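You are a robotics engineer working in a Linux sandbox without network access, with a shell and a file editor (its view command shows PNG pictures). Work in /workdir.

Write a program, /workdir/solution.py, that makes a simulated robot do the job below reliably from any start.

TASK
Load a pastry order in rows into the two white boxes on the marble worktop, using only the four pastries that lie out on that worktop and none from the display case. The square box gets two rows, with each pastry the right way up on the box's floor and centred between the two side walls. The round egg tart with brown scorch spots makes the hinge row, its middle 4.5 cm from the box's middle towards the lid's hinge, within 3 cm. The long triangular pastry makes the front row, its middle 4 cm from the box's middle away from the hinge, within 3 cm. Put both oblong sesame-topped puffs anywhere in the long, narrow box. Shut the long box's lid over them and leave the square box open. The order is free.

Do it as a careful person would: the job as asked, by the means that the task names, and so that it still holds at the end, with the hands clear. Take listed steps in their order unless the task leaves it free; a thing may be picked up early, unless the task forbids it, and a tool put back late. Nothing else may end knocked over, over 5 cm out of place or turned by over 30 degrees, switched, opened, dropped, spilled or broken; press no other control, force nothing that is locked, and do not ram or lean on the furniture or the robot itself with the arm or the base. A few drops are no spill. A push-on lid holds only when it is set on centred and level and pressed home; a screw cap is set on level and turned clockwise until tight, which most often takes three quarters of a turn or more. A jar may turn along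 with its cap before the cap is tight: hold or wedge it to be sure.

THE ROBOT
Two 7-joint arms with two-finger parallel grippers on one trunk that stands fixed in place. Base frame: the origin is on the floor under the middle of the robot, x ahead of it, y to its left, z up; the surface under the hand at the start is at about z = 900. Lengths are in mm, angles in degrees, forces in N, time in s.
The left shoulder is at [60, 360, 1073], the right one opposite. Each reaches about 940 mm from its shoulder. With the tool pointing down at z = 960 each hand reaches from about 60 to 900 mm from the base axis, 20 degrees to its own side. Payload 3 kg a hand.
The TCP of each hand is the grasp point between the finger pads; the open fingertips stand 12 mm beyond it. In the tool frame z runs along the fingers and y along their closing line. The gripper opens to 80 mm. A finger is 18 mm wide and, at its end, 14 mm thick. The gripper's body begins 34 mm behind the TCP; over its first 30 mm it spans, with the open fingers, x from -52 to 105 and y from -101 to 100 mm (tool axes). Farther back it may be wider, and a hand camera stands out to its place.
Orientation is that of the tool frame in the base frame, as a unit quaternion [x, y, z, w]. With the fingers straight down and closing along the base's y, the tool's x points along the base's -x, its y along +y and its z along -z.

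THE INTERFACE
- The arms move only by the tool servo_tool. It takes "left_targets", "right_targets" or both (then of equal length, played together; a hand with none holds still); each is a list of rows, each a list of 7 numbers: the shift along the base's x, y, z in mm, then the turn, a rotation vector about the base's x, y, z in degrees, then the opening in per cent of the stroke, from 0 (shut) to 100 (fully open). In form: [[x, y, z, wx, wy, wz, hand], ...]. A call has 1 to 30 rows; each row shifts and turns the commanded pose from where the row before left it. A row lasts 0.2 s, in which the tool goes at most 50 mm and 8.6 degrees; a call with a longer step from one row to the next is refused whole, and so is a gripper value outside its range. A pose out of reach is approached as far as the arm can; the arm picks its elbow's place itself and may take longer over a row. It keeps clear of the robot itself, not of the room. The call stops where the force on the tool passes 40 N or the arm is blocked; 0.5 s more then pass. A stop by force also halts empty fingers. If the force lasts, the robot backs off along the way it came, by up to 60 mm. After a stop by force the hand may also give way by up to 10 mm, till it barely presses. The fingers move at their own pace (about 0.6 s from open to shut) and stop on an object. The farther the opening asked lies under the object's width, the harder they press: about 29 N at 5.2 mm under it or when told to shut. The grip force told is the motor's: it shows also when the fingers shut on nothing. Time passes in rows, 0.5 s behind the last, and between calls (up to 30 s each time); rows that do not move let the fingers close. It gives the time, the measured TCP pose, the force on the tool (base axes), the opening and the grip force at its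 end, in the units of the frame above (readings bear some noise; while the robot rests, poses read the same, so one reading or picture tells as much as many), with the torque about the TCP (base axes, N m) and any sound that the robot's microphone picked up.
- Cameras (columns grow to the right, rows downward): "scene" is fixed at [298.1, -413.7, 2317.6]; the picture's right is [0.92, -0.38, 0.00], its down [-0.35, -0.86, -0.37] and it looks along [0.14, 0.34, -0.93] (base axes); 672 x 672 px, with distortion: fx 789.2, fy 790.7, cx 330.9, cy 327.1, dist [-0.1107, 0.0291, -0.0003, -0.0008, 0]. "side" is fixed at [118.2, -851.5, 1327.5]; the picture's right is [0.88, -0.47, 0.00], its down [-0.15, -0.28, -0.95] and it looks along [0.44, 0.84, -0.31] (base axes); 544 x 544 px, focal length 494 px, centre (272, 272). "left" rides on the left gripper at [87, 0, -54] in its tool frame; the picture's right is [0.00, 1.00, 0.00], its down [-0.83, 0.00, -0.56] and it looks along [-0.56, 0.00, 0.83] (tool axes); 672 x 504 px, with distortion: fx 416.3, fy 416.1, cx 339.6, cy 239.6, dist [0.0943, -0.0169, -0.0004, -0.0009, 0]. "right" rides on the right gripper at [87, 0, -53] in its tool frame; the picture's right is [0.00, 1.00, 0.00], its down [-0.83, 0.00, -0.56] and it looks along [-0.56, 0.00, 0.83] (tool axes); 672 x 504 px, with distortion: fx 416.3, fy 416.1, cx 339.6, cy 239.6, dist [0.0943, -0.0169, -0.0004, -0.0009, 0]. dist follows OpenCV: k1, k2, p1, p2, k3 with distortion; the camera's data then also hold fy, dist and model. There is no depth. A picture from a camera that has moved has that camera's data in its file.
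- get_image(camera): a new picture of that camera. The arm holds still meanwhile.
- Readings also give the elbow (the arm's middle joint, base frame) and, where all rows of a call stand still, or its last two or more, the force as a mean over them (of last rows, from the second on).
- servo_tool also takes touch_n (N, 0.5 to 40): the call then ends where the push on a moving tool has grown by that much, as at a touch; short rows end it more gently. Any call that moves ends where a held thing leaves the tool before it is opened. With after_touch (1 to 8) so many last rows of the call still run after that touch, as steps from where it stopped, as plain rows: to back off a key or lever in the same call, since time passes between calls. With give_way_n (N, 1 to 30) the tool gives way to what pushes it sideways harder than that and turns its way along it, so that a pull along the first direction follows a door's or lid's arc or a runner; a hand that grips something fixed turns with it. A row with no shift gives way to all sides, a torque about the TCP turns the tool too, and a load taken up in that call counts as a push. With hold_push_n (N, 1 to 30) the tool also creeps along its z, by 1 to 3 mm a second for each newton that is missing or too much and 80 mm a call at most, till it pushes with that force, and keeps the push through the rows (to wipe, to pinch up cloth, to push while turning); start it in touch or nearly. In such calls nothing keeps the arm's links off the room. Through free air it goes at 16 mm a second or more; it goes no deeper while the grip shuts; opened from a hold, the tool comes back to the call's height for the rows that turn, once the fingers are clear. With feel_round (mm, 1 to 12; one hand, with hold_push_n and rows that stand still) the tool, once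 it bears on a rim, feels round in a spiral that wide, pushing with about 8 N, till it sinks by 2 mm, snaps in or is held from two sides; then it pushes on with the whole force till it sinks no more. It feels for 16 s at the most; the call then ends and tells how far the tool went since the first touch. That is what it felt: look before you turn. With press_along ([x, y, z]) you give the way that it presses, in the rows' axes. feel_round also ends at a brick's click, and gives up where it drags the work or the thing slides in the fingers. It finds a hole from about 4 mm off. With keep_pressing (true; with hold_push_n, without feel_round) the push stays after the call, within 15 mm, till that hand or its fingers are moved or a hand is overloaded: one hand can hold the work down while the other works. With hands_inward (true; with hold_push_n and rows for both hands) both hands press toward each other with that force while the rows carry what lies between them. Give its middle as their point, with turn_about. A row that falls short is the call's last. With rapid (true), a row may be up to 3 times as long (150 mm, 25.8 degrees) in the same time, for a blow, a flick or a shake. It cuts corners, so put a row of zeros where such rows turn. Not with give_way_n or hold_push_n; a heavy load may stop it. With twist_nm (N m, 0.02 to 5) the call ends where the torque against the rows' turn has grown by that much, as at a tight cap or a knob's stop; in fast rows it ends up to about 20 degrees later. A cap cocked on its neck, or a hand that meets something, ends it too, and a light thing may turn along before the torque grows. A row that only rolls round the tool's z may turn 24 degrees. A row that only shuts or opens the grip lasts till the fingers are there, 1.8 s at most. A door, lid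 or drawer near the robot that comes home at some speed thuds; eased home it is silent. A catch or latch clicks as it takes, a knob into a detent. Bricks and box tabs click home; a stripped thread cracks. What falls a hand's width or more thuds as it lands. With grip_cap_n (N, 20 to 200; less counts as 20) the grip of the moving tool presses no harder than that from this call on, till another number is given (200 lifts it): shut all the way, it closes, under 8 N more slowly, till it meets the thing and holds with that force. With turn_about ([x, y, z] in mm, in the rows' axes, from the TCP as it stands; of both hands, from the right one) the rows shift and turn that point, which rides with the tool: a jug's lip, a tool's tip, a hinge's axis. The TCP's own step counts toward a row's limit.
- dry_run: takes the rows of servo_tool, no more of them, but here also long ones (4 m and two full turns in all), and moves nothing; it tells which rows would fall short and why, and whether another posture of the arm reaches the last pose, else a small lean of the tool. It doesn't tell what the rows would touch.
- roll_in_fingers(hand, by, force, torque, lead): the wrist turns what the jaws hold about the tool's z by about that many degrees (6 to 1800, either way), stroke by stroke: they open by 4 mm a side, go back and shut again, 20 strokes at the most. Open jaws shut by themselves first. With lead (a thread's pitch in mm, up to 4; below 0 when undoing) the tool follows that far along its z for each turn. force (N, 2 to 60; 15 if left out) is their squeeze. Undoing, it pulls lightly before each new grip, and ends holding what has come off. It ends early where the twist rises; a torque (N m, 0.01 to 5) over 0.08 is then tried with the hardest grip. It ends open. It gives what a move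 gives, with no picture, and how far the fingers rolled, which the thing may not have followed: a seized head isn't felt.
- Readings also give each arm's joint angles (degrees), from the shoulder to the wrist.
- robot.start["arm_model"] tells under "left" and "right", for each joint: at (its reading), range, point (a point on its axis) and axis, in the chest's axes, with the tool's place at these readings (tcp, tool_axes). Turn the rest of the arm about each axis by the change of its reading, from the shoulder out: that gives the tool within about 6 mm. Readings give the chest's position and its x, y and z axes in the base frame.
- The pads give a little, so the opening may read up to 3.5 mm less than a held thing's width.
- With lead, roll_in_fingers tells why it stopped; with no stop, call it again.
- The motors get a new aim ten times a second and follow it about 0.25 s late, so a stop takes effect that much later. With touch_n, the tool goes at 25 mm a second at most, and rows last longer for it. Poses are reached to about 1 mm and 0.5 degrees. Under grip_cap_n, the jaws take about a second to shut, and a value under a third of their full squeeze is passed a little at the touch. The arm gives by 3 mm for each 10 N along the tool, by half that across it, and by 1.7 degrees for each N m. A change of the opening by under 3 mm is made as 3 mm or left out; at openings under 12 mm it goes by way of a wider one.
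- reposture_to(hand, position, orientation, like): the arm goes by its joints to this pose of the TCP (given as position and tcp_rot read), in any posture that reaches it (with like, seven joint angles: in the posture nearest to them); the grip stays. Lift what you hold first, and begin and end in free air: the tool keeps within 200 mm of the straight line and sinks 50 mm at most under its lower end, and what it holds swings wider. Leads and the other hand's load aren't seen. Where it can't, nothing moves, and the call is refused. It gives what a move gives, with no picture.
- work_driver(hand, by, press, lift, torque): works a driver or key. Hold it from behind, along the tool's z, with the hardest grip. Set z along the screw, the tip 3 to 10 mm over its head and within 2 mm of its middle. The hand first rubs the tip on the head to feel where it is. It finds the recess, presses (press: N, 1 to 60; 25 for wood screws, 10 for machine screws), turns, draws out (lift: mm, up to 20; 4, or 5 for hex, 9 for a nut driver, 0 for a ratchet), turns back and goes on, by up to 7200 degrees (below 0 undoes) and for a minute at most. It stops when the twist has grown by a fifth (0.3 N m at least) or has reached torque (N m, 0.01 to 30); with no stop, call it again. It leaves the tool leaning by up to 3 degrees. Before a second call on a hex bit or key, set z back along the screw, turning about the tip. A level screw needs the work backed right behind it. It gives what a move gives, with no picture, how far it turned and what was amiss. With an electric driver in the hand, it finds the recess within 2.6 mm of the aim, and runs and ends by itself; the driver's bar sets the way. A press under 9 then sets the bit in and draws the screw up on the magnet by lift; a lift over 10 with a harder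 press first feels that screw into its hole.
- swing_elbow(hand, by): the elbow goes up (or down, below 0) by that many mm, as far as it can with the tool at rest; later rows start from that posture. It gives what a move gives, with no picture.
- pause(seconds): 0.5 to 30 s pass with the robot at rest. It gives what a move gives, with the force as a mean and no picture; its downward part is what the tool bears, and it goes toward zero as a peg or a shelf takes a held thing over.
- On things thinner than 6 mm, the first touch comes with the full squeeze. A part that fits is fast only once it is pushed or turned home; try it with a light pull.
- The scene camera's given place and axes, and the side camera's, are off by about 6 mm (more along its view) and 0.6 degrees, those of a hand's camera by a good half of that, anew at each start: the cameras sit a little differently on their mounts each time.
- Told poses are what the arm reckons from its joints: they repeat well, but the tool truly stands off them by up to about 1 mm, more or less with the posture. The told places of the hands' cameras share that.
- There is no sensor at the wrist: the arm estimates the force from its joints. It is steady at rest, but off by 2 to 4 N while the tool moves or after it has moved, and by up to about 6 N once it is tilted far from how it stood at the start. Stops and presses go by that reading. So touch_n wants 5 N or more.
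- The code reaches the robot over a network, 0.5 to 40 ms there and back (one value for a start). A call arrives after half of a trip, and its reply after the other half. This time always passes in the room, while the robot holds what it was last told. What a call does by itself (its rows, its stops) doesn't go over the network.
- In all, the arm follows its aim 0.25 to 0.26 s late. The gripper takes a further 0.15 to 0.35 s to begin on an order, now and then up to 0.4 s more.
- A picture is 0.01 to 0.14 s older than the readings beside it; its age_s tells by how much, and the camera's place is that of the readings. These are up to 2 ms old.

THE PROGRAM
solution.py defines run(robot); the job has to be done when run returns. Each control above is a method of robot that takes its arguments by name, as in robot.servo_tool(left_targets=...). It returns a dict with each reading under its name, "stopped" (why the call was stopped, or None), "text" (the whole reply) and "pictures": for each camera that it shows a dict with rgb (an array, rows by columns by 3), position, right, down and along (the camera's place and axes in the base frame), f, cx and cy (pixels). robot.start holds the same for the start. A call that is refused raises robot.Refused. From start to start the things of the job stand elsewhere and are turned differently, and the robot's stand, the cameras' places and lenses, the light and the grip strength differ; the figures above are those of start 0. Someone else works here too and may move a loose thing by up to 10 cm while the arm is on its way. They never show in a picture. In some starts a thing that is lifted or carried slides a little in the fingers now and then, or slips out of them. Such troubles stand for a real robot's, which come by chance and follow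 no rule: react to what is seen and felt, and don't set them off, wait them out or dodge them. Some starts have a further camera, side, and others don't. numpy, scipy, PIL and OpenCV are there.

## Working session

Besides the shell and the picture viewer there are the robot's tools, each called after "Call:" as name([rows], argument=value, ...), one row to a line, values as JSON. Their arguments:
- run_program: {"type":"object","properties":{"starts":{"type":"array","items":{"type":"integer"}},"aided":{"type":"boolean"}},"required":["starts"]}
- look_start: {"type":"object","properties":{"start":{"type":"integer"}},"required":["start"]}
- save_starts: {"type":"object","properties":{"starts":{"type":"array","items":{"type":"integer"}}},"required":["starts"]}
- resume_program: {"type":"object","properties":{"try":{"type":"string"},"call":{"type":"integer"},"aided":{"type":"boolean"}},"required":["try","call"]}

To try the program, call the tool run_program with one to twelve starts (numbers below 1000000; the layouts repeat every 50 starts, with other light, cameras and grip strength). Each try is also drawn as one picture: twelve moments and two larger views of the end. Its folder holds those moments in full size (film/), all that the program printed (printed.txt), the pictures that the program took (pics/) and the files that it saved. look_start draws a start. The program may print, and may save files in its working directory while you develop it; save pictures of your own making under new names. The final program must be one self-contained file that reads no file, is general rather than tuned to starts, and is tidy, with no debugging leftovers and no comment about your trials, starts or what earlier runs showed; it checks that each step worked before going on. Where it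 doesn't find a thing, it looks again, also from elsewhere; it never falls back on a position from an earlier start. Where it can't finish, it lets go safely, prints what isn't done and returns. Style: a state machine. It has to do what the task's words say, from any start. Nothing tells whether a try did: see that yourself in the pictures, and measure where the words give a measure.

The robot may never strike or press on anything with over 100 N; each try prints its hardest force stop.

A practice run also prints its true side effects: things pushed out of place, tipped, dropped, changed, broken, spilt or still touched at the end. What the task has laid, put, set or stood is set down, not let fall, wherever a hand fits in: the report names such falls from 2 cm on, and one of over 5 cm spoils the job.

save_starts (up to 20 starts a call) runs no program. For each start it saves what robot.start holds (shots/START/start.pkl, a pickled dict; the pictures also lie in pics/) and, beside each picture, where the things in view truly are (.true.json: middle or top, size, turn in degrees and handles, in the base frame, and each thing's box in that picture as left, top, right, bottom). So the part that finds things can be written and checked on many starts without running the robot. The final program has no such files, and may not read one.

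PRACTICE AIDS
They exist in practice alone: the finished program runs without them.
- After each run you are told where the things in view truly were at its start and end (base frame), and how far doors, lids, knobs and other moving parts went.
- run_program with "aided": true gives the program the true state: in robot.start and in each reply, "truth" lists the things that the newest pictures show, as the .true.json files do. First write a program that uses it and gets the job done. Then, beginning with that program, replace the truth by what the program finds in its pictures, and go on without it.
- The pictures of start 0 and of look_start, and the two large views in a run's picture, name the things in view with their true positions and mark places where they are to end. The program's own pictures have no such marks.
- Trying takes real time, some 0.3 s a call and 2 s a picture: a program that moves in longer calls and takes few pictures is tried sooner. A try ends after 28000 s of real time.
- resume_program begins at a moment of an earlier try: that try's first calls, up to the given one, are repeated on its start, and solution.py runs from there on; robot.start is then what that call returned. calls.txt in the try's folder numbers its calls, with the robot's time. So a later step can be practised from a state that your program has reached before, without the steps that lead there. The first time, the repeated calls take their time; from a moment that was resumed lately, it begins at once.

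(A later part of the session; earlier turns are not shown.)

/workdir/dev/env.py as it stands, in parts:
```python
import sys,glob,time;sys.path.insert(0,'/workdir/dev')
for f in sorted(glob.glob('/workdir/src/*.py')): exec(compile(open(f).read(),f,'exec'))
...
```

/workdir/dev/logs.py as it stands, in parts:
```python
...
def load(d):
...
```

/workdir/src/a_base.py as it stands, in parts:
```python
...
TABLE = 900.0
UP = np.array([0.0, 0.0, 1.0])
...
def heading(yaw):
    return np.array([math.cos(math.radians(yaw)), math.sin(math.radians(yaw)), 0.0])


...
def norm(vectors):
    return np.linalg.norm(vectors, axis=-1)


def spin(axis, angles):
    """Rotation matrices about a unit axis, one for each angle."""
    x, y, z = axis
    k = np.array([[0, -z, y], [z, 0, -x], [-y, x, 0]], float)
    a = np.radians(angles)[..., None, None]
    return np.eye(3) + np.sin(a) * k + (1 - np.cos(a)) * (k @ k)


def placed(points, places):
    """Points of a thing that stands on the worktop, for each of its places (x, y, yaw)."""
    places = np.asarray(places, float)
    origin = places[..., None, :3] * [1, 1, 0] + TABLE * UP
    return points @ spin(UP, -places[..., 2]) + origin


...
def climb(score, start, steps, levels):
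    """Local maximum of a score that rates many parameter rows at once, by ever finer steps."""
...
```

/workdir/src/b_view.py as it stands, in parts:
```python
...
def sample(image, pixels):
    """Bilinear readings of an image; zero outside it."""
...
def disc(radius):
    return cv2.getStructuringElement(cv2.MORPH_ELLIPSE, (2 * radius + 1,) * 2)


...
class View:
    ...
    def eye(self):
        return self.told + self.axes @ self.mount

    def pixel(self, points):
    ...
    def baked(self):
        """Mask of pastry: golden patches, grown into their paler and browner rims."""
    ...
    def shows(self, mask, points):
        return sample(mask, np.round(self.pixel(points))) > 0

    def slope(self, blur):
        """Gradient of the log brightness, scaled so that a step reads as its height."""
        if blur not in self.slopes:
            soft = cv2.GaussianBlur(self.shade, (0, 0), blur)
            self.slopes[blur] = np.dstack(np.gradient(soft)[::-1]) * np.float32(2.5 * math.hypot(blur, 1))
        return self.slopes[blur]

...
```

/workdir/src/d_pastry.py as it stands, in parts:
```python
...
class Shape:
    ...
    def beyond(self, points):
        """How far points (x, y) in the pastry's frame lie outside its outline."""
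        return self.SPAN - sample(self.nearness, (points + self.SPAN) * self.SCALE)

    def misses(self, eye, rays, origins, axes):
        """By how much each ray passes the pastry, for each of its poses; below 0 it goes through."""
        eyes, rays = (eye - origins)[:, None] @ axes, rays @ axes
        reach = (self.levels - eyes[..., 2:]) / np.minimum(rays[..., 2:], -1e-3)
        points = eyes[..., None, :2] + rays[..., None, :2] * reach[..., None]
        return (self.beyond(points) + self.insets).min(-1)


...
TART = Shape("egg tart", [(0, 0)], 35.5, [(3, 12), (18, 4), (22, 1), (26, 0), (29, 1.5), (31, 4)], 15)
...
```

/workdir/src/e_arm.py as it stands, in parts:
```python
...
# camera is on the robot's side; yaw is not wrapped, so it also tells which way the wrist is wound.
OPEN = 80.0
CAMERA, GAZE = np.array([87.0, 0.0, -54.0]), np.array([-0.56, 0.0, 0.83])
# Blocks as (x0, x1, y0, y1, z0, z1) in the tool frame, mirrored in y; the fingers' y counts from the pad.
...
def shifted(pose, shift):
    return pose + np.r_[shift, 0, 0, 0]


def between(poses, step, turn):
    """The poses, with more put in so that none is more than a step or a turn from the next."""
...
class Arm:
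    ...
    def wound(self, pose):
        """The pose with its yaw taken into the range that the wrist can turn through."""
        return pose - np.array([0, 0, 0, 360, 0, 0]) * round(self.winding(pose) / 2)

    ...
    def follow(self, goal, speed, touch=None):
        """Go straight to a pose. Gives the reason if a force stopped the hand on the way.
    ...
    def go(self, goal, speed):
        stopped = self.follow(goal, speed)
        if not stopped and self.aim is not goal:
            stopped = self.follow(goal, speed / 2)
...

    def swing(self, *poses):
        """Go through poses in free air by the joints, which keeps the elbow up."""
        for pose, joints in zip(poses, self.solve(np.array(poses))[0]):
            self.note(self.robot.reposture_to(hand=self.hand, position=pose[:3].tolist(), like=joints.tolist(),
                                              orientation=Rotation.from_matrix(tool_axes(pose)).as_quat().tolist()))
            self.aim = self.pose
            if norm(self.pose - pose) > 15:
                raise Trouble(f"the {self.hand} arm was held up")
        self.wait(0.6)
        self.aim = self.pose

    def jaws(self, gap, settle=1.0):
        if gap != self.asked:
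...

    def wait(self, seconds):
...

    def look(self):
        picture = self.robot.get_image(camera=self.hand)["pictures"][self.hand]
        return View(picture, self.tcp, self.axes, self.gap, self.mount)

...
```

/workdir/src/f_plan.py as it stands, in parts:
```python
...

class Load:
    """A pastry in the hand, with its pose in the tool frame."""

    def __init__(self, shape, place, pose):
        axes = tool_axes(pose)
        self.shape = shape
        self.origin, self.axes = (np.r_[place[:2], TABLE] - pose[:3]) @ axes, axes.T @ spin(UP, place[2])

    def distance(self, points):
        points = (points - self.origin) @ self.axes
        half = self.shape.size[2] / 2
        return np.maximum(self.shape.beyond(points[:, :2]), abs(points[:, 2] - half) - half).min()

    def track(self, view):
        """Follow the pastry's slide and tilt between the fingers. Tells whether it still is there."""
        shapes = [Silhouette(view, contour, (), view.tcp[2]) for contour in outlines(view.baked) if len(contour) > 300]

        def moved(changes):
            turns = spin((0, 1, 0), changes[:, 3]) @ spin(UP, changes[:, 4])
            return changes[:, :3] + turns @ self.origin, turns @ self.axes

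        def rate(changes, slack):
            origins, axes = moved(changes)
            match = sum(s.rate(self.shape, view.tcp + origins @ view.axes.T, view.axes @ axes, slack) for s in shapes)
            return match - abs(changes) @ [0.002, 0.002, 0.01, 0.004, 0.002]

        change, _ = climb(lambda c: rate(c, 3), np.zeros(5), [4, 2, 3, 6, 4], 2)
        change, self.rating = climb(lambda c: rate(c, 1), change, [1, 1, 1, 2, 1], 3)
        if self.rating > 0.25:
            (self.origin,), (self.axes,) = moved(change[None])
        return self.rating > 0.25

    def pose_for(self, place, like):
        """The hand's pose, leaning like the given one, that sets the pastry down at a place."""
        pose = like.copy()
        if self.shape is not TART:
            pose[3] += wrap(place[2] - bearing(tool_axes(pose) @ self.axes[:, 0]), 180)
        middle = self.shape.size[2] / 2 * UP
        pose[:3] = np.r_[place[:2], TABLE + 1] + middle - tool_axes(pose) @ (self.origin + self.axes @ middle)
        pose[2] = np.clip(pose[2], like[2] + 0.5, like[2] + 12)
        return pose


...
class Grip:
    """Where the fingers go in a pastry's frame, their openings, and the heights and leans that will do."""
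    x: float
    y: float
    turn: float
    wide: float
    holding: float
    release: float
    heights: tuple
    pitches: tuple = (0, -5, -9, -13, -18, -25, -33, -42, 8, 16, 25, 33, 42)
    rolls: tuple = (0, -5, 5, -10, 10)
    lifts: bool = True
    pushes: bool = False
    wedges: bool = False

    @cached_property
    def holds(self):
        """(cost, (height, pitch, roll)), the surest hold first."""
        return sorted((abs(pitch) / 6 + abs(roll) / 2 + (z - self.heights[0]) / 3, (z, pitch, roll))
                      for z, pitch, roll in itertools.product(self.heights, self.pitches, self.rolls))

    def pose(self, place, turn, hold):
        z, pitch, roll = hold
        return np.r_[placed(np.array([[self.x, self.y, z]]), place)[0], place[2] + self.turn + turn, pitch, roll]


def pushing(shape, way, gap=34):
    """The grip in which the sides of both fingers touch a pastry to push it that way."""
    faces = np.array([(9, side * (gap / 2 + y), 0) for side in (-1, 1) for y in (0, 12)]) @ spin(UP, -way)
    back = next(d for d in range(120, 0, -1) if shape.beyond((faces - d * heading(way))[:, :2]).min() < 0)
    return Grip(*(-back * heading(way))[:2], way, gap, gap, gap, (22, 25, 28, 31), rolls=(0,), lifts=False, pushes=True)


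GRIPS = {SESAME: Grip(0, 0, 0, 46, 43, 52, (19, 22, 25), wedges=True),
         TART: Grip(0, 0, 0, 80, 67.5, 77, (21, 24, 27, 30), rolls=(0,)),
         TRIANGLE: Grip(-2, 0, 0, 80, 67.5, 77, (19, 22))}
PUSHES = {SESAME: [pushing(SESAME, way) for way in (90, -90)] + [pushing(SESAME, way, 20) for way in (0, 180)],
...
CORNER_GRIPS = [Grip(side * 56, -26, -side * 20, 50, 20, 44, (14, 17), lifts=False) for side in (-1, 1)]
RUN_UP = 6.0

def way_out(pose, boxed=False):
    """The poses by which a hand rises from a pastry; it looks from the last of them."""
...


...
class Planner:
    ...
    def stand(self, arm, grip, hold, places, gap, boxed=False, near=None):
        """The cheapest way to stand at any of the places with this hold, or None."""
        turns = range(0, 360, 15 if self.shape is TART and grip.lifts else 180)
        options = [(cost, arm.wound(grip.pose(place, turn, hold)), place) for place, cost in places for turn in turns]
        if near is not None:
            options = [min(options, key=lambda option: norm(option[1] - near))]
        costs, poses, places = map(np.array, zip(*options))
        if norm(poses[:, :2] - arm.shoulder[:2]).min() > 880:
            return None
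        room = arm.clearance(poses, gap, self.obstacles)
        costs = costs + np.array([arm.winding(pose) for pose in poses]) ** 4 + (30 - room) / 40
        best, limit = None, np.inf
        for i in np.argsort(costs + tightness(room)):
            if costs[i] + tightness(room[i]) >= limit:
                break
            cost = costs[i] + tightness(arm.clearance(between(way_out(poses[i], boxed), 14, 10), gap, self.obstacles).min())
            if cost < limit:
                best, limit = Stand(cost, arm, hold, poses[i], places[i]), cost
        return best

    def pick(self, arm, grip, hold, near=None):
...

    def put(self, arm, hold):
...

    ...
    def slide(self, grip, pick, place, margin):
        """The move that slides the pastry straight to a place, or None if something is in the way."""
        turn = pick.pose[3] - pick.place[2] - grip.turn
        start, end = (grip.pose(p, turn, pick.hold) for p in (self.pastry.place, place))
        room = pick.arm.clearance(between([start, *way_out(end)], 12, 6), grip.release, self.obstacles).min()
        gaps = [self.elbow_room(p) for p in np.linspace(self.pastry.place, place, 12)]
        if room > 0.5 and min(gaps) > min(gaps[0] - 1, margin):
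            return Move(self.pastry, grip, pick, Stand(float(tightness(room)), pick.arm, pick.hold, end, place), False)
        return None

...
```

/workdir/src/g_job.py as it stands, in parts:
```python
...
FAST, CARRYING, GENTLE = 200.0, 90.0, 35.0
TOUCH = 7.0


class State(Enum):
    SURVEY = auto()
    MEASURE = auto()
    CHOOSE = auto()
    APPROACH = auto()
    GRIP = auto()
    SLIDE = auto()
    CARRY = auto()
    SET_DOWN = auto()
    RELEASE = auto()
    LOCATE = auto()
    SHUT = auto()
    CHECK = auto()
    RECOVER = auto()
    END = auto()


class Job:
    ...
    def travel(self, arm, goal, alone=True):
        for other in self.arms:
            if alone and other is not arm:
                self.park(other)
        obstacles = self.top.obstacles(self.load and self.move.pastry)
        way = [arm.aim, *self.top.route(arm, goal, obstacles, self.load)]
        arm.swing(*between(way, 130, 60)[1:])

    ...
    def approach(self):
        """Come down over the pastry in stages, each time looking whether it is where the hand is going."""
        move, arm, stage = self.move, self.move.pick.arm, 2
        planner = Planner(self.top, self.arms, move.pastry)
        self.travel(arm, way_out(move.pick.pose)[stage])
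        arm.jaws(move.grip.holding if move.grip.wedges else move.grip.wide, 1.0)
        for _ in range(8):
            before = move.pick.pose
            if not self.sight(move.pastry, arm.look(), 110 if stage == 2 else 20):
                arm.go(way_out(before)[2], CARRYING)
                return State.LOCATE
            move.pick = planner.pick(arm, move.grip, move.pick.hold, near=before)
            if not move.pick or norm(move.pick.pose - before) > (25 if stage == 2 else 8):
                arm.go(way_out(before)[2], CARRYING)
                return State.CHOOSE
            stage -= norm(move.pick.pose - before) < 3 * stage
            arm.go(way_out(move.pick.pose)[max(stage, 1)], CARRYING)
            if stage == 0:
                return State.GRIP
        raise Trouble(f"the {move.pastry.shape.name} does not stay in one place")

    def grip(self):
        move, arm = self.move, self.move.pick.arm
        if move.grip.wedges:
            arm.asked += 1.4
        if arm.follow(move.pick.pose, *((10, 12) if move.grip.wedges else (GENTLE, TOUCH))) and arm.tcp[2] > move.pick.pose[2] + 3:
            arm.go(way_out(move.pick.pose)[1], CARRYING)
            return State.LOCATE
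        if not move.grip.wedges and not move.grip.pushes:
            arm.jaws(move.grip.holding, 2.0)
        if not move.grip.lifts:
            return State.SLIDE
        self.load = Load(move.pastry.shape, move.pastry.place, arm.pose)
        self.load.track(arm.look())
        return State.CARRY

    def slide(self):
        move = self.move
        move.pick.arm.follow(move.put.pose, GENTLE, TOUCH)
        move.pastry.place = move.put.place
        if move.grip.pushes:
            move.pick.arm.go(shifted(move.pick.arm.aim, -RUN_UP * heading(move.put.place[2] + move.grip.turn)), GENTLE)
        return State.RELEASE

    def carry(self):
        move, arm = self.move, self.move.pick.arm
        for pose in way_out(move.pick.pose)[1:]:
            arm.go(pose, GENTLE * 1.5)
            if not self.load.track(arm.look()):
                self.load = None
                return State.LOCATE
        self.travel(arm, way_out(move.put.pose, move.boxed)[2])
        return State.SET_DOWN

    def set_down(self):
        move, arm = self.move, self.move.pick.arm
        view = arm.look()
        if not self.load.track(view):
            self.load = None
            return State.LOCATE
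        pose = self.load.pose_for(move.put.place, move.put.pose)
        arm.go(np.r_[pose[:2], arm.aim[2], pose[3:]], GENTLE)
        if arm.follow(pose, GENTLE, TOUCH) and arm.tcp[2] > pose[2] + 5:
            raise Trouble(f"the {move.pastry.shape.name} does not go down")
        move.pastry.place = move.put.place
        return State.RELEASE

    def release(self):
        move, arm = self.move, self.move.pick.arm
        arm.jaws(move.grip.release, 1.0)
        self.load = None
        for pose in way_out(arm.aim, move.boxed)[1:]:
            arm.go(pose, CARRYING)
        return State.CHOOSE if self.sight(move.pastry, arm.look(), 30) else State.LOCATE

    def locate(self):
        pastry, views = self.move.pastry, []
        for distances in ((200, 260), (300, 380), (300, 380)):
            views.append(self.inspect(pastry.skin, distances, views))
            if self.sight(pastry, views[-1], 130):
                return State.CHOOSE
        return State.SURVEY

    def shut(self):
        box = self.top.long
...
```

```bash
cd /workdir; for s in 11 20 17; do tail -n +3 runs/017_start$s/out.txt | cut -c1-150; done
```

```text
ses 42.3 z15  Fz 3.3 | 42.2 42.6 42.6 42.6 42.6 42.6 | 1.8 1.8 2.6 2.2 1.5 | dz 0 tilt 0
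ses 42.3 z18  Fz 2.6 | 42.6 42.9 43.3 43.3 42.9 42.9 | 1.6 2.1 2.2 1.7 2.0 | dz 0 tilt 0
ses 42.3 z21  Fz 3.5 | 42.2 42.6 42.9 42.6 42.6 42.6 | 1.3 2.8 2.1 1.8 2.2 | dz 0 tilt 0
ses 41.2 z15  Fz 3.5 | 40.7 41.4 41.8 41.4 41.4 41.4 | 2.1 3.6 3.0 3.0 2.9 | dz -1 tilt 0
ses 41.2 z18  Fz 1.8 | 41.4 42.2 42.6 42.6 42.2 42.2 | 1.9 2.6 2.4 2.6 2.3 | dz -1 tilt 0
ses 41.2 z21 STOP Fz -0.4 | 41.4 41.4 41.4 41.4 41.8 41.8 | 1.5 1.5 1.9 1.6 1.6 | dz -16 tilt 0
ses 40 z15  Fz 5.2 | 39.9 40.7 41.0 41.0 41.0 41.0 | 2.9 4.7 4.8 3.3 2.7 | dz 2 tilt 0
ses 40 z18  Fz 1.9 | 40.3 40.7 41.0 41.0 41.0 41.0 | 2.8 3.5 4.1 3.0 3.1 | dz -2 tilt 0
ses 40 z21 STOP Fz 0.3 | 39.9 40.3 40.3 40.3 40.7 40.7 | 0.9 0.9 0.7 2.4 2.0 | dz -16 tilt 1
ses 42.3 z15  Fz 4.4 | 42.2 42.2 42.6 42.6 42.6 42.6 | 1.4 1.9 2.7 2.1 2.4 | dz -1 tilt 0
ses 42.3 z18  Fz 2.7 | 42.6 42.9 42.9 42.9 42.9 42.9 | 1.5 1.6 1.8 1.6 2.0 | dz -1 tilt 0
ses 42.3 z21  Fz 2.7 | 42.2 42.6 42.6 42.6 42.6 42.6 | 1.4 1.5 2.2 2.1 1.8 | dz 0 tilt 0
ses 41.2 z15  Fz 2.4 | 41.8 42.2 42.6 42.6 42.2 42.2 | 1.6 2.7 2.0 2.0 2.7 | dz 0 tilt 0
ses 41.2 z18  Fz 3.6 | 41.4 41.8 42.2 42.2 42.2 42.2 | 1.3 2.9 2.0 2.6 2.3 | dz -1 tilt 0
ses 41.2 z21  Fz 4.2 | 41.0 41.4 42.2 41.8 41.8 41.8 | 1.4 3.3 2.1 2.7 2.6 | dz -1 tilt 0
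ses 40 z15  Fz 3.7 | 39.9 40.7 41.0 41.0 41.0 41.0 | 2.3 3.8 4.2 2.9 3.3 | dz -1 tilt 0
ses 40 z18  Fz 5.7 | 39.9 40.7 41.0 41.0 41.0 41.0 | 3.3 3.3 3.2 3.0 3.5 | dz -1 tilt 0
ses 40 z21  Fz 4.7 | 39.9 40.7 41.0 41.0 41.0 41.0 | 1.9 4.1 4.0 3.8 3.6 | dz -2 tilt 0
egg 67.5 z16  Fz 0 | 68.8 68.8 66.9 66.9 66.9 | 0.5 0.1 0.4 0.0 | dz -2 tilt 3
egg 67.5 z20  Fz 0 | 66.1 66.1 66.1 67.6 67.6 | 1.2 1.3 0.3 0.8 | dz -16 tilt 0
egg 66 z16  Fz 0 | 66.1 66.1 66.1 66.1 66.1 | 0.8 1.0 0.5 0.2 | dz -2 tilt 13
egg 66 z20  Fz 0 | 66.1 66.1 66.1 66.1 66.1 | 0.6 1.0 1.4 0.7 | dz -0 tilt 0
egg 64.5 z16  Fz 0 | 64.2 64.2 64.2 64.2 64.2 | 0.9 1.5 1.2 1.3 | dz -2 tilt 13
egg 64.5 z20  Fz 0 | 64.6 64.6 64.6 64.6 64.6 | 2.1 1.3 1.5 1.7 | dz -0 tilt 0
tri 67.5 z16  Fz 0 | 66.5 66.5 66.5 69.5 69.5 | 3.3 3.9 0.1 0.2 | dz -16 tilt 0
tri 67.5 z20  Fz 0 | 67.6 67.6 67.6 67.6 67.6 | 2.8 2.3 2.9 2.5 | dz 0 tilt 0
tri 66 z16  Fz 0 | 66.5 66.5 66.5 66.5 66.5 | 3.8 3.4 3.3 2.9 | dz 0 tilt 0
tri 66 z20  Fz 0 | 66.5 66.5 66.5 66.5 66.5 | 3.0 3.3 3.3 3.4 | dz 0 tilt 0
tri 64.5 z16  Fz 0 | 65.4 65.4 65.4 65.4 65.4 | 3.8 3.7 3.9 3.7 | dz 0 tilt 0
tri 64.5 z20  Fz 0 | 65.4 65.0 65.0 65.4 65.0 | 4.1 3.7 4.0 4.3 | dz -1 tilt 0
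END calls 450 t 481.4 cpu 3.353334826
ses 42.3 z15  Fz 2.3 | 42.0 42.6 42.6 42.6 42.6 42.6 | 1.4 2.2 1.4 1.4 1.8 | dz 0 tilt 0
ses 42.3 z18  Fz 1.9 | 42.6 43.2 43.2 43.2 43.2 43.2 | 1.7 2.0 1.4 1.2 1.2 | dz 0 tilt 0
ses 42.3 z21 STOP Fz 1.4 | 42.1 42.5 42.5 42.4 42.2 42.1 | 1.5 1.5 0.2 0.4 0.1 | dz -16 tilt 0
ses 41.2 z15  Fz 3.2 | 41.5 42.0 42.1 42.0 42.0 42.0 | 1.3 1.9 1.8 1.8 1.9 | dz 0 tilt 0
ses 41.2 z18  Fz 4.9 | 41.0 41.6 41.7 41.7 41.6 41.6 | 1.8 2.2 2.1 2.4 1.5 | dz -1 tilt 0
ses 41.2 z21  Fz 2.8 | 41.6 42.1 42.2 42.1 42.1 42.1 | 1.3 2.0 1.2 1.4 0.7 | dz 0 tilt 0
ses 40 z15  Fz 2.9 | 40.0 40.8 41.1 41.0 41.0 41.0 | 2.3 2.5 2.3 1.9 1.6 | dz -1 tilt 0
ses 40 z18 STOP Fz 0.1 | 39.9 40.3 40.3 40.2 40.6 40.6 | 1.0 1.0 0.5 1.5 1.4 | dz -15 tilt 0
ses 40 z21  Fz 3.6 | 39.9 40.6 40.7 40.8 40.7 40.7 | 2.1 1.9 3.0 2.5 2.3 | dz 0 tilt 0
ses 42.3 z15  Fz 3.1 | 42.6 43.2 43.3 43.2 43.2 43.2 | 0.6 2.1 1.4 1.8 0.9 | dz 0 tilt 0
ses 42.3 z18  Fz 1.0 | 42.2 42.6 42.8 42.8 42.6 42.8 | 1.3 1.7 1.9 1.5 1.2 | dz 0 tilt 0
ses 42.3 z21  Fz 2.9 | 42.8 43.0 43.3 43.2 43.2 43.2 | 0.7 1.3 1.1 1.6 1.4 | dz -1 tilt 0
ses 41.2 z15  Fz 3.0 | 41.2 41.7 42.1 42.0 42.0 42.0 | 1.2 2.4 2.1 1.5 1.8 | dz -1 tilt 0
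ses 41.2 z18  Fz 2.8 | 41.0 41.5 41.9 41.9 41.7 41.7 | 0.9 2.3 2.2 2.5 1.9 | dz 0 tilt 0
ses 41.2 z21  Fz 1.6 | 40.7 41.3 41.6 41.6 41.5 41.5 | 1.2 2.1 2.2 1.6 2.3 | dz 0 tilt 0
ses 40 z15  Fz 3.4 | 39.5 40.2 40.6 40.6 40.6 40.6 | 2.0 3.1 2.7 3.4 2.9 | dz 0 tilt 0
ses 40 z18  Fz 4.1 | 39.6 40.3 41.0 40.7 40.6 40.6 | 2.3 3.2 2.5 2.7 2.7 | dz 0 tilt 0
ses 40 z21  Fz 4.1 | 39.6 40.4 40.7 40.8 40.7 40.7 | 1.5 3.4 2.9 2.2 3.2 | dz -1 tilt 0
egg 67.5 z16  Fz 0 | 67.0 67.0 67.0 67.0 66.8 | 0.9 1.1 0.9 0.4 | dz -0 tilt 0
egg 67.5 z20  Fz 0 | 67.5 67.5 67.5 67.5 67.5 | 0.9 1.3 1.0 1.0 | dz -0 tilt 0
egg 66 z16  Fz 0 | 66.3 66.2 66.3 66.3 66.2 | 0.5 0.9 0.3 0.7 | dz 2 tilt 1
egg 66 z20  Fz 0 | 65.5 65.5 65.5 65.5 65.5 | 1.7 2.2 1.9 1.7 | dz -0 tilt 0
egg 64.5 z16  Fz 0 | 63.4 62.8 62.8 65.0 65.1 | 0.3 0.3 0.1 0.8 | dz 2 tilt 6
egg 64.5 z20  Fz 0 | 64.7 64.7 64.7 64.7 64.7 | 2.1 2.0 2.3 2.7 | dz -0 tilt 0
tri 67.5 z16  Fz 0 | 67.3 68.0 67.9 68.5 68.5 | 0.9 2.2 0.3 0.0 | dz -16 tilt 0
tri 67.5 z20  Fz 0 | 65.9 65.9 65.9 68.9 68.9 | 1.9 2.0 0.0 0.0 | dz -16 tilt 0
tri 66 z16  Fz 0 | 66.4 66.4 66.4 66.4 66.4 | 2.1 2.6 2.2 1.8 | dz 0 tilt 0
tri 66 z20  Fz 0 | 66.6 66.6 66.6 66.0 66.0 | 0.9 1.9 0.1 0.1 | dz -16 tilt 0
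tri 64.5 z16  Fz 0 | 62.8 62.8 62.8 65.8 65.8 | 4.2 4.0 0.0 0.0 | dz -16 tilt 0
tri 64.5 z20  Fz 0 | 64.9 64.9 64.9 64.0 64.0 | 2.2 2.6 0.1 0.1 | dz -16 tilt 0
END calls 451 t 492.7 cpu 3.402184761
ses 42.3 z15 STOP Fz 1.1 | 42.0 42.2 42.2 42.2 42.5 42.5 | 0.9 0.9 0.6 2.6 1.6 | dz -16 tilt 0
ses 42.3 z18 STOP Fz 2.4 | 41.8 42.0 42.0 42.0 42.2 42.2 | 0.7 0.7 0.4 1.4 1.7 | dz -15 tilt 0
ses 42.3 z21 STOP Fz 0.0 | 42.5 42.5 42.5 42.5 42.5 42.5 | 0.6 0.6 0.4 1.5 0.3 | dz -16 tilt 0
ses 41.2 z15  Fz 4.7 | 40.7 41.8 41.6 41.6 41.6 41.6 | 3.8 3.4 3.5 2.7 2.2 | dz 0 tilt 0
ses 41.2 z18  Fz 3.4 | 41.6 42.0 42.2 42.2 42.2 42.2 | 2.4 2.3 2.6 1.9 2.5 | dz 0 tilt 0
ses 41.2 z21  Fz 6.0 | 41.1 41.8 41.8 41.8 41.8 41.8 | 2.2 2.3 2.8 2.4 2.7 | dz 0 tilt 0
ses 40 z15  Fz 6.1 | 39.8 40.7 40.7 40.7 40.7 40.7 | 3.2 3.7 3.4 4.4 3.6 | dz -1 tilt 1
ses 40 z18  Fz 5.2 | 39.6 40.7 40.7 40.7 40.7 40.7 | 3.2 3.7 3.9 3.8 3.3 | dz -1 tilt 1
ses 40 z21  Fz 7.9 | 39.6 40.7 40.7 40.7 40.7 40.7 | 3.3 4.3 4.4 4.1 3.8 | dz -2 tilt 0
ses 42.3 z15  Fz 3.3 | 42.7 42.9 43.1 43.1 43.1 43.1 | 0.7 1.9 1.6 1.8 2.0 | dz -1 tilt 0
ses 42.3 z18  Fz 1.7 | 42.0 42.5 42.7 42.7 42.7 42.7 | 1.6 2.4 1.8 2.0 2.1 | dz 0 tilt 0
ses 42.3 z21  Fz 2.5 | 42.7 42.9 43.1 42.9 42.9 42.9 | 0.6 2.2 2.0 1.7 1.8 | dz 0 tilt 0
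ses 41.2 z15  Fz 2.9 | 40.9 41.4 41.8 41.8 41.8 41.8 | 1.6 2.7 2.5 3.2 3.1 | dz 0 tilt 0
ses 41.2 z18  Fz 2.6 | 41.8 42.0 42.2 42.2 42.2 42.2 | 1.9 1.7 3.0 2.1 2.2 | dz -1 tilt 0
ses 41.2 z21  Fz 2.2 | 41.4 41.6 42.0 42.0 41.8 41.8 | 1.8 3.4 2.7 2.3 2.6 | dz -1 tilt 0
ses 40 z15  Fz 3.9 | 39.8 40.5 40.9 40.7 40.7 40.7 | 2.0 3.8 4.0 3.7 3.6 | dz -1 tilt 0
ses 40 z18  Fz 3.1 | 39.8 40.5 40.9 40.7 40.7 40.7 | 2.5 3.8 4.3 3.6 3.6 | dz -1 tilt 0
ses 40 z21  Fz 3.7 | 39.8 40.5 40.7 40.7 40.7 40.7 | 2.5 3.9 4.0 3.5 3.4 | dz -4 tilt 1
egg 67.5 z16  Fz 0 | 66.0 66.0 66.0 67.3 67.3 | 0.4 0.0 1.0 0.9 | dz -14 tilt 5
egg 67.5 z20  Fz 0 | 67.3 67.3 67.3 67.3 67.3 | 1.2 0.6 1.0 0.9 | dz -2 tilt 1
egg 66 z16  Fz 0 | 66.2 66.2 66.2 66.2 66.0 | 1.1 1.3 0.2 0.6 | dz -2 tilt 13
egg 66 z20  Fz 0 | 66.4 66.0 66.4 66.2 66.2 | 0.0 1.0 1.1 0.6 | dz -0 tilt 0
egg 64.5 z16  Fz 0 | 64.7 64.5 64.7 64.5 64.5 | 0.7 1.2 1.2 0.8 | dz -0 tilt 13
egg 64.5 z20  Fz 0 | 64.5 64.7 64.7 64.7 64.7 | 1.0 1.0 1.2 0.9 | dz -0 tilt 0
tri 67.5 z16  Fz 0 | 66.0 66.0 66.0 68.9 68.9 | 4.0 4.1 0.1 0.0 | dz -16 tilt 0
tri 67.5 z20  Fz 0 | 66.2 66.2 66.2 69.3 69.3 | 3.3 3.3 0.1 0.1 | dz -16 tilt 0
tri 66 z16  Fz 0 | 64.7 64.7 64.7 67.5 67.5 | 4.6 4.6 0.1 0.1 | dz -16 tilt 0
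tri 66 z20  Fz 0 | 66.2 66.0 66.0 66.0 66.0 | 2.1 2.4 2.3 2.6 | dz 0 tilt 1
tri 64.5 z16  Fz 0 | 64.9 64.9 64.9 64.9 64.9 | 3.0 3.1 3.1 3.4 | dz 0 tilt 0
tri 64.5 z20  Fz 0 | 65.1 65.1 64.9 64.2 64.2 | 3.3 2.9 0.3 0.0 | dz -16 tilt 0
END calls 452 t 477.7 cpu 3.431680888
```

```bash
cd /workdir
cat > /tmp/p.py <<'E'
import sys;sys.path.insert(0,'/workdir/dev');from sub import sub
s=open('/workdir/src/f_plan.py').read()
a=s.index('class Load:');b=s.index('    def pose_for')
s=s[:a]+'''class Load:
    """A pastry in the hand: its pose in the tool frame, and the pattern that it showed when gripped."""

    BLURS = (9.0, 2.5)

    def __init__(self, shape, place, view):
        self.shape = shape
        self.origin, self.axes = (np.r_[place[:2], TABLE] - view.tcp) @ view.axes, view.axes.T @ spin(UP, place[2])
        self.level = self.axes[:, 2]
        points = shape.facing(((view.eye - view.tcp) @ view.axes - self.origin) @ self.axes)
        self.points = points[view.shows(cv2.erode(view.baked, disc(12)), placed(points, place))]
        self.pattern = {blur: sample(view.detail(blur), view.pixel(placed(self.points, place))) for blur in self.BLURS}

    @property
    def tilt(self):
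        return math.degrees(math.acos(min(1.0, self.level @ self.axes[:, 2])))

    def distance(self, points):
        points = (points - self.origin) @ self.axes
        half = self.shape.size[2] / 2
        return np.maximum(self.shape.beyond(points[:, :2]), abs(points[:, 2] - half) - half).min()

    def track(self, view):
        """Follow the pastry's slide and tilt between the fingers. Tells whether it is still seen there."""
        details = {blur: view.detail(blur) for blur in self.BLURS}

        def moved(changes):
            turns = spin((0, 1, 0), changes[:, 3]) @ spin(UP, changes[:, 4])
            return changes[:, :3] + turns @ self.origin, turns @ self.axes

        def rate(changes, blur):
            origins, axes = moved(changes)
            pixels = view.pixel((self.points @ axes.transpose(0, 2, 1) + origins[:, None]) @ view.axes.T + view.tcp)
            seen, pattern = sample(details[blur], pixels), self.pattern[blur]
            return seen @ pattern / (norm(seen) * norm(pattern) + 1e-6) - abs(changes).sum(1) / 400

        coarse, fine = self.BLURS
        seeds = np.array(list(itertools.product(range(-16, 17, 2), (-2, 0, 2), range(0, 13, 2), range(-24, 25, 4), (0,))), float)
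        change, _ = climb(lambda c: rate(c, coarse), seeds[rate(seeds, coarse).argmax()], [1, 1, 1, 2, 2], 2)
        change, self.rating = climb(lambda c: rate(c, fine), change, [0.4, 0.4, 0.4, 0.8, 0.8], 2)
        if self.rating > 0.4:
            (self.origin,), (self.axes,) = moved(change[None])
        return self.rating > 0.4

'''+s[b:]
open('/workdir/src/f_plan.py','w').write(s)
sub('src/f_plan.py','np.clip(pose[2], like[2] + 0.5, like[2] + 12)','max(pose[2], like[2])')
sub('src/b_view.py','''    def slope(self''','''    def detail(self, blur):
        """The pattern on the pastry at this scale, less its shading."""
        mask = self.baked.astype(np.float32)
        fine, broad = (cv2.GaussianBlur(self.shade * mask, (0, 0), b) / (cv2.GaussianBlur(mask, (0, 0), b) + 1e-4)
                       for b in (blur, 3 * blur))
        return np.tanh((fine - broad) / 0.08) * mask

    def slope(self''')
sub('src/d_pastry.py','''    def misses(self''','''    def facing(self, eye):
        """Points of the surface that face an eye, both in the pastry's frame."""
        grid = np.array(list(itertools.product(*[np.arange(-s / 2, s / 2, 2.5) for s in self.size[:2]], [self.size[2] / 2])))
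        levels = np.arange(self.levels[-1], self.size[2] / 2 - 1, -1)
        points = eye + (grid - eye)[:, None] * ((levels - eye[2]) / (grid[0, 2] - eye[2]))[:, None]
        inside = self.beyond(points[..., :2]) + np.interp(levels, self.levels, self.insets) < 0
        return points[np.arange(len(grid)), inside.argmax(1)][inside.any(1)]

    def misses(self''')
sub('src/f_plan.py','''        """(cost, (height, pitch, roll)), the surest hold first."""
        return sorted((abs(pitch) / 6 + abs(roll) / 2 + (z - self.heights[0]) / 3, (z, pitch, roll))
                      for z, pitch, roll in itertools.product(self.heights, self.pitches, self.rolls))

    def pose(self, place, turn, hold):
        z, pitch, roll = hold
        return np.r_[placed(np.array([[self.x, self.y, z]]), place)[0], place[2] + self.turn + turn, pitch, roll]''','''        """(cost, (pitch, roll)), the surest hold first."""
        return sorted((abs(pitch) / 6 + abs(roll), (pitch, roll)) for pitch in PITCHES for roll in self.rolls)

    def pose(self, place, z, turn, hold):
        return np.r_[placed(np.array([[self.x, self.y, z]]), place)[0], place[2] + self.turn + turn, hold]''')
sub('src/f_plan.py','''    pitches: tuple = (0, -5, -9, -13, -18, -25, -33, -42, 8, 16, 25, 33, 42)
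''','')
sub('src/f_plan.py','''RUN_UP =''','''PITCHES = (0, -5, -9, -13, -18, -25, -33, -42, 8, 16, 25, 33, 42)
RUN_UP =''')
sub('src/f_plan.py','46, 43, 52, (19, 22, 25)','50, 41.6, 52, (20, 23, 26)')
sub('src/f_plan.py','80, 67.5, 77, (21, 24, 27, 30)','80, 66, 77, (22, 25, 28, 31)')
sub('src/f_plan.py','80, 67.5, 77, (19, 22)','80, 66.5, 77, (19, 22, 25, 28)')
sub('src/f_plan.py','(22, 25, 28, 31), rolls=(0,), lifts=False','(24, 30), rolls=(0,), lifts=False')
sub('src/f_plan.py','''        options = [(cost, arm.wound(grip.pose(place, turn, hold)), place) for place, cost in places for turn in turns]
''','''        options = [(cost + (z - grip.heights[0]) / 2, arm.wound(grip.pose(place, z, turn, hold)), place)
                   for (place, cost), turn, z in itertools.product(places, turns, grip.heights[:None if boxed else 2])]
''')
sub('src/f_plan.py','''        turns = range(0, 360, 15 if self.shape is TART and grip.lifts else 180)
''','''        turns = (0, 180) if grip is not GRIPS[TART] else (0, -15, 15, 180) if boxed else range(0, 360, 15)
''')
sub('src/f_plan.py','grip.pose(p, turn, pick.hold)','grip.pose(p, pick.pose[2] - TABLE, turn, pick.hold)')
s=open('/workdir/src/g_job.py').read()
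a=s.index('    def grip(self):');b=s.index('    def slide(self):')
s=s[:a]+'''    def wedge(self, arm, grip, pose):
        """Ease the set jaws down the pastry's sides, which presses it less than closing them on it."""
        def level(z):
            return np.r_[pose[:2], TABLE + z, pose[3:]]

        if not arm.lower(level(34), GENTLE):
            return False
        arm.jaws(grip.holding + 3.2)
        arm.go(level(44), GENTLE)
        arm.jaws(grip.holding)
        arm.asked += 1.0  # Too small a change to move the jaws; it keeps them from clamping once they touch.
        return arm.lower(pose, 5, TOUCH + 2)

    def grip(self):
        move, arm = self.move, self.move.pick.arm
        if not (self.wedge(arm, move.grip, move.pick.pose) if move.grip.wedges else arm.lower(move.pick.pose, GENTLE)):
            return State.RELEASE
        if not move.grip.wedges:
            arm.jaws(move.grip.holding, 2.0)
        if not move.grip.lifts:
            return State.SLIDE
        # The jaws centre and straighten what they grip.
        place, across = move.pastry.place, heading(arm.pose[3] + 90)
        move.pastry.place = place + across * ((arm.tcp - place) @ across)
        self.load = Load(move.pastry.shape, move.pastry.place, arm.look())
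        return State.CARRY

'''+s[b:]
a=s.index('    def carry(self):');b=s.index('    def locate(self):')
s=s[:a]+'''    def carry(self):
        move, arm = self.move, self.move.pick.arm
        for pose in (shifted(move.pick.pose, 16 * UP), way_out(move.pick.pose)[2]):
            arm.go(pose, GENTLE * 1.5)
            if not self.holds_well(arm.look()):
                return State.PUT_BACK
        self.travel(arm, way_out(move.put.pose, move.boxed)[2])
        return State.SET_DOWN

    def holds_well(self, view):
        return self.load.track(view) and self.load.tilt < 14 and self.load.origin @ -self.load.level < 32

    def set_down(self):
        move, arm = self.move, self.move.pick.arm
        view = arm.look()
        if not self.holds_well(view):
            return State.PUT_BACK
        pose = self.load.pose_for(move.put.place, move.put.pose)
        arm.go(np.r_[pose[:2], arm.aim[2], pose[3:]], GENTLE)
        if not arm.lower(pose, GENTLE):
            arm.go(way_out(pose, move.boxed)[2], GENTLE)
            return State.PUT_BACK
        move.pastry.place = move.put.place
        return State.RELEASE

    def put_back(self):
        """Bring a pastry that sits badly in the jaws back to where it was taken from."""
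        move, arm = self.move, self.move.pick.arm
        if not arm.grips():
            self.load = None
            return State.LOCATE
        if math.dist(arm.tcp[:2], move.pick.pose[:2]) > 5:
            self.travel(arm, way_out(move.pick.pose)[1])
        arm.lower(shifted(move.pick.pose, 4 * UP), GENTLE / 2)
        return State.RELEASE

    def release(self):
        move, arm = self.move, self.move.pick.arm
        arm.jaws(move.grip.release)
        self.load = None
        for pose in way_out(arm.aim, self.inside(move.pastry))[1:]:
            arm.go(pose, CARRYING)
        return State.LOCATE

'''+s[b:]
open('/workdir/src/g_job.py','w').write(s)
sub('src/g_job.py','move.grip.holding if move.grip.wedges else move.grip.wide, 1.0','move.grip.wide')
sub('src/g_job.py','    RELEASE = auto()','    PUT_BACK = auto()\n    RELEASE = auto()')
sub('src/g_job.py','between(way, 130, 60)','between(way, 150, 90)')
sub('src/e_arm.py','''    def swing(self''','''    def lower(self, goal, speed, touch=TOUCH):
        """Go to a pose, stopping at a touch. Tells whether the hand got there."""
        self.follow(goal, speed, touch)
        return norm(self.tcp - goal[:3]) < 4

    def swing(self''')
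sub('src/e_arm.py','''    def look(self''','''    def grips(self):
        """Whether something is between the jaws, from a mean of the noisy grip force."""
        total = self.squeeze
        for _ in range(4):
            self.wait(0.5)
            total += self.squeeze
        return total / 5 > 0.33

    def look(self''')
sub('src/e_arm.py','OPEN = 80.0\n','OPEN, TOUCH = 80.0, 7.0\n')
sub('src/g_job.py','TOUCH = 7.0\n','')
E
python /tmp/p.py; dev/mk 'QUICK=True;EXTRA_LOOKS=("shut","set_down","slide")'
```

```text
built
```

Call:
run_program(starts=[11,22], aided=true)

```text
start 11: the program ran to its end; ended at 539 s after 399 calls; force stops 0; side effects: none; picture: runs/018_start11/film.png
truly, at the start (base frame, mm): portuguese egg tart middle [657.0, 243.0, 915.0], turned 12.0 degrees; four-tart box top [568.0, 18.0, 901.0], turned -97.0 degrees; curry puff middle [465.0, 323.0, 918.0], turned -97.0 degrees; sesame pork puff middle [410.0, -244.0, 919.0], turned 119.0 degrees; long puff box top [559.0, -384.0, 901.0], turned -97.0 degrees; sesame pork puff middle [352.0, -399.0, 919.0], turned 176.0 degrees; long puff box lid middle [616.0, -391.0, 1008.0], turned to 98.0 degrees (shut 0.0, open 115.0); four-tart box lid middle [698.0, 2.0, 1038.0], turned to 115.0 degrees (shut 0.0, open 115.0); four-tart box middle [568.0, 18.0, 925.0], turned -97.0 degrees; long puff box middle [559.0, -384.0, 926.0], turned -97.0 degrees; tongs middle [487.0, -603.0, 915.0], turned -7.0 degrees
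truly, at the end (base frame, mm): portuguese egg tart middle [657.0, 243.0, 915.0], turned 12.0 degrees; four-tart box top [568.0, 18.0, 901.0], turned -97.0 degrees; curry puff middle [465.0, 323.0, 918.0], turned -97.0 degrees; sesame pork puff middle [393.0, -251.0, 919.0], turned 124.0 degrees; long puff box top [559.0, -384.0, 901.0], turned -97.0 degrees; sesame pork puff middle [352.0, -399.0, 919.0], turned 176.0 degrees; long puff box lid middle [616.0, -391.0, 1008.0], turned to 98.0 degrees (shut 0.0, open 115.0); long puff box middle [559.0, -384.0, 926.0], turned -97.0 degrees; four-tart box middle [568.0, 18.0, 925.0], turned -97.0 degrees; tongs middle [487.0, -603.0, 915.0], turned -7.0 degrees; four-tart box lid middle [698.0, 2.0, 1038.0], turned to 115.0 degrees (shut 0.0, open 115.0)
truly, parts that move: long puff box lid turns from 0 (shut) to 115 (open) degrees: 98 at the start, 98 to 98 on the way, 98 at the end; four-tart box lid turns from 0 (shut) to 115 (open) degrees: 115 at the start, 115 to 115 on the way, 115 at the end

start 22: the program ran to its end; ended at 510 s after 392 calls; force stops 0; side effects: none; picture: runs/018_start22/film.png
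truly, at the start (base frame, mm): portuguese egg tart middle [618.0, 450.0, 915.0], turned 24.0 degrees; four-tart box top [560.0, 87.0, 901.0], turned 13.0 degrees; curry puff middle [417.0, 488.0, 918.0], turned -86.0 degrees; sesame pork puff middle [508.0, -115.0, 919.0], turned 29.0 degrees; long puff box top [620.0, -288.0, 901.0], turned -86.0 degrees; sesame pork puff middle [471.0, -216.0, 919.0], turned 12.0 degrees; long puff box lid middle [677.0, -283.0, 1008.0], turned to 98.0 degrees (shut 0.0, open 115.0); four-tart box lid middle [530.0, 215.0, 1038.0], turned to 115.0 degrees (shut 0.0, open 115.0); long puff box middle [620.0, -288.0, 926.0], turned -86.0 degrees; four-tart box middle [560.0, 87.0, 925.0], turned 13.0 degrees; tongs middle [591.0, -516.0, 915.0], turned 4.0 degrees
truly, at the end (base frame, mm): portuguese egg tart middle [552.0, 121.0, 919.0], turned 147.0 degrees; four-tart box top [560.0, 87.0, 901.0], turned 13.0 degrees; curry puff middle [575.0, 46.0, 922.0], turned 14.0 degrees; sesame pork puff middle [619.0, -252.0, 923.0], turned 4.0 degrees; sesame pork puff middle [623.0, -326.0, 923.0], turned 4.0 degrees; long puff box lid middle [615.0, -288.0, 952.0], turned to -0.0 degrees (shut 0.0, open 115.0)
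truly, parts that move: long puff box lid turns from 0 (shut) to 115 (open) degrees: 98 at the start, -0 to 98 on the way, -0 at the end; four-tart box lid turns from 0 (shut) to 115 (open) degrees: 115 at the start, 115 to 115 on the way, 115 at the end
```

```bash
cd /workdir; grep -v '^    [>~]' runs/018_start11/out.txt | cut -c1-190 | head -110
```

```text
SURVEY call 0 t=0
  found [('ses', [410.0, -244.0, 119.0]), ('ses', [352.0, -399.0, 176.0]), ('egg', [657.0, 243.0, 12.0]), ('tri', [465.0, 323.0, -97.0])] [array([568.,  18., -97.]), array([ 559., -384.,  -9
CHOOSE call 12 t=11
  move sesame puff boxed right (-13, 0) cost 0.5 10.1 [ 410. -244.  119.] -> [ 554.5 -420.7   -7. ] cpu 5
APPROACH call 12 t=11
  sight #20 ses True 0.84 [ 411.  -246.6  119.6] err [ 1.  -2.6  0.6] z 919 tilt 0
  sight #22 ses True 0.88 [ 410.4 -245.5  119.2] err [ 0.4 -1.5  0.2] z 919 tilt 0
GRIP call 23 t=28
    STOP stopped in row 7 (right hand): the force on the tool changed
RELEASE call 30 t=38
LOCATE call 34 t=42
  sight #39 ses True 0.91 [ 408.7 -245.   119.4] err [-0.3 -0.   0.4] z 919 tilt 0
CHOOSE call 39 t=48
  move sesame puff boxed right (-13, 0) cost 0.5 10.1 [ 408.7 -245.   119.4] -> [ 554.5 -420.7   -7. ] cpu 5
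APPROACH call 39 t=48
  sight #44 ses True 0.85 [ 409.8 -246.8  119.6] err [ 0.8 -1.8  0.6] z 919 tilt 0
  sight #46 ses True 0.90 [ 409.  -245.3  119.2] err [ 0.  -0.3  0.2] z 919 tilt 0
GRIP call 47 t=60
    STOP stopped in row 6 (right hand): the force on the tool changed
RELEASE call 54 t=70
LOCATE call 58 t=75
  sight #63 ses True 0.90 [ 407.5 -245.5  119.6] err [-0.5 -0.5 -0.4] z 919 tilt 0
CHOOSE call 63 t=80
  move sesame puff boxed right (-13, 0) cost 0.5 10.1 [ 407.5 -245.5  119.6] -> [ 554.5 -420.7   -7. ] cpu 6
APPROACH call 63 t=80
  sight #68 ses True 0.86 [ 408.4 -247.3  120. ] err [ 0.4 -2.3  0. ] z 919 tilt 0
  sight #70 ses True 0.91 [ 407.7 -245.4  119.8] err [-0.3 -0.4 -0.2] z 919 tilt 0
GRIP call 71 t=94
    STOP stopped in row 7 (right hand): the force on the tool changed
RELEASE call 78 t=104
LOCATE call 82 t=108
  sight #87 ses True 0.92 [ 406.8 -245.5  120.4] err [-0.2 -0.5  0.4] z 919 tilt 0
CHOOSE call 87 t=114
  move sesame puff boxed right (-13, 0) cost 0.5 10.1 [ 406.8 -245.5  120.4] -> [ 554.5 -420.7   -7. ] cpu 6
APPROACH call 87 t=114
  sight #92 ses True 0.84 [ 407.9 -247.4  120.8] err [ 0.9 -2.4  0.8] z 919 tilt 0
  sight #94 ses True 0.89 [ 407.1 -246.   120.4] err [ 0.1 -1.   0.4] z 919 tilt 0
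GRIP call 95 t=127
    STOP stopped in row 7 (right hand): the force on the tool changed
RELEASE call 102 t=136
LOCATE call 106 t=141
  sight #111 ses True 0.90 [ 405.2 -246.4  120. ] err [ 0.2 -0.4  0. ] z 919 tilt 0
CHOOSE call 111 t=146
  move sesame puff boxed right (-13, 0) cost 0.5 10.1 [ 405.2 -246.4  120. ] -> [ 554.5 -420.7   -7. ] cpu 6
APPROACH call 111 t=146
  sight #116 ses True 0.84 [ 406.3 -248.1  120.4] err [ 1.3 -2.1  0.4] z 919 tilt 0
  sight #118 ses True 0.90 [ 405.4 -246.5  120. ] err [ 0.4 -0.5  0. ] z 919 tilt 0
GRIP call 119 t=159
    STOP stopped in row 8 (right hand): the force on the tool changed
RELEASE call 126 t=170
LOCATE call 130 t=174
  sight #135 ses True 0.91 [ 404.1 -246.6  120.4] err [ 0.1 -0.6  0.4] z 919 tilt 0
CHOOSE call 135 t=180
  move sesame puff boxed right (-13, 0) cost 0.5 10.1 [ 404.1 -246.6  120.4] -> [ 554.5 -420.7   -7. ] cpu 6
APPROACH call 135 t=180
  sight #140 ses True 0.84 [ 405.1 -248.4  120.8] err [ 1.1 -2.4  0.8] z 919 tilt 0
  sight #142 ses True 0.87 [ 404.7 -247.3  120.6] err [ 0.7 -1.3  0.6] z 919 tilt 0
GRIP call 143 t=193
    STOP stopped in row 8 (right hand): the force on the tool changed
RELEASE call 150 t=203
LOCATE call 154 t=208
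  sight #159 ses True 0.92 [ 402.4 -247.3  120. ] err [-0.6 -0.3  0. ] z 919 tilt 0
CHOOSE call 159 t=213
  move sesame puff boxed right (-13, 0) cost 0.5 10.1 [ 402.4 -247.3  120. ] -> [ 554.5 -420.7   -7. ] cpu 6
APPROACH call 159 t=213
  sight #164 ses True 0.84 [ 403.6 -249.5  120.2] err [ 0.6 -2.5  0.2] z 919 tilt 0
  sight #166 ses True 0.89 [ 402.9 -247.7  120.2] err [-0.1 -0.7  0.2] z 919 tilt 0
GRIP call 167 t=226
    STOP stopped in row 7 (right hand): the force on the tool changed
RELEASE call 174 t=236
LOCATE call 178 t=241
  sight #183 ses True 0.90 [ 402.1 -247.4  119.8] err [ 0.1 -0.4 -0.2] z 919 tilt 0
CHOOSE call 183 t=246
  move sesame puff boxed right (-13, 0) cost 0.5 10.1 [ 402.1 -247.4  119.8] -> [ 554.5 -420.7   -7. ] cpu 5
APPROACH call 183 t=246
  sight #188 ses True 0.87 [ 403.2 -249.2  120.2] err [ 1.2 -2.2  0.2] z 919 tilt 0
  sight #190 ses True 0.88 [ 402.4 -248.1  120. ] err [ 0.4 -1.1  0. ] z 919 tilt 0
GRIP call 191 t=259
    STOP stopped in row 6 (right hand): the force on the tool changed
RELEASE call 198 t=269
LOCATE call 202 t=274
  sight #207 ses True 0.91 [ 400.9 -247.9  120.2] err [-0.1 -0.9  0.2] z 919 tilt 0
CHOOSE call 207 t=279
  move sesame puff boxed right (-13, 0) cost 0.5 10.1 [ 400.9 -247.9  120.2] -> [ 554.5 -420.7   -7. ] cpu 5
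APPROACH call 207 t=279
  sight #212 ses True 0.84 [ 402.3 -249.9  120.4] err [ 1.3 -2.9  0.4] z 919 tilt 0
  sight #214 ses True 0.91 [ 401.1 -248.5  120.2] err [ 0.1 -1.5  0.2] z 919 tilt 0
GRIP call 215 t=292
    STOP stopped in row 7 (right hand): the force on the tool changed
RELEASE call 222 t=302
LOCATE call 226 t=307
  sight #231 ses True 0.91 [ 399.9 -248.4  120.4] err [-0.1 -0.4  0.4] z 919 tilt 0
CHOOSE call 231 t=312
  move sesame puff boxed right (-13, 0) cost 0.5 10.1 [ 399.9 -248.4  120.4] -> [ 554.5 -420.7   -7. ] cpu 5
APPROACH call 231 t=312
  sight #236 ses True 0.85 [ 401.  -250.2  120.6] err [ 1.  -2.2  0.6] z 919 tilt 0
  sight #238 ses True 0.88 [ 400.  -248.9  120.2] err [ 0.  -0.9  0.2] z 919 tilt 0
GRIP call 239 t=325
    STOP stopped in row 7 (right hand): the force on the tool changed
RELEASE call 246 t=334
LOCATE call 250 t=339
  sight #255 ses True 0.91 [ 399.2 -249.4  121.1] err [-0.8 -0.4  0.1] z 919 tilt 0
CHOOSE call 255 t=344
  move sesame puff boxed right (-13, 0) cost 0.5 10.1 [ 399.2 -249.4  121.1] -> [ 554.5 -420.7   -7. ] cpu 6
APPROACH call 255 t=344
  sight #260 ses True 0.84 [ 400.5 -251.4  121.2] err [ 0.5 -2.4  0.2] z 919 tilt 0
  sight #262 ses True 0.92 [ 399.2 -249.9  121.2] err [-0.8 -0.9  0.2] z 919 tilt 0
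GRIP call 263 t=357
    STOP stopped in row 6 (right hand): the force on the tool changed
RELEASE call 270 t=366
```

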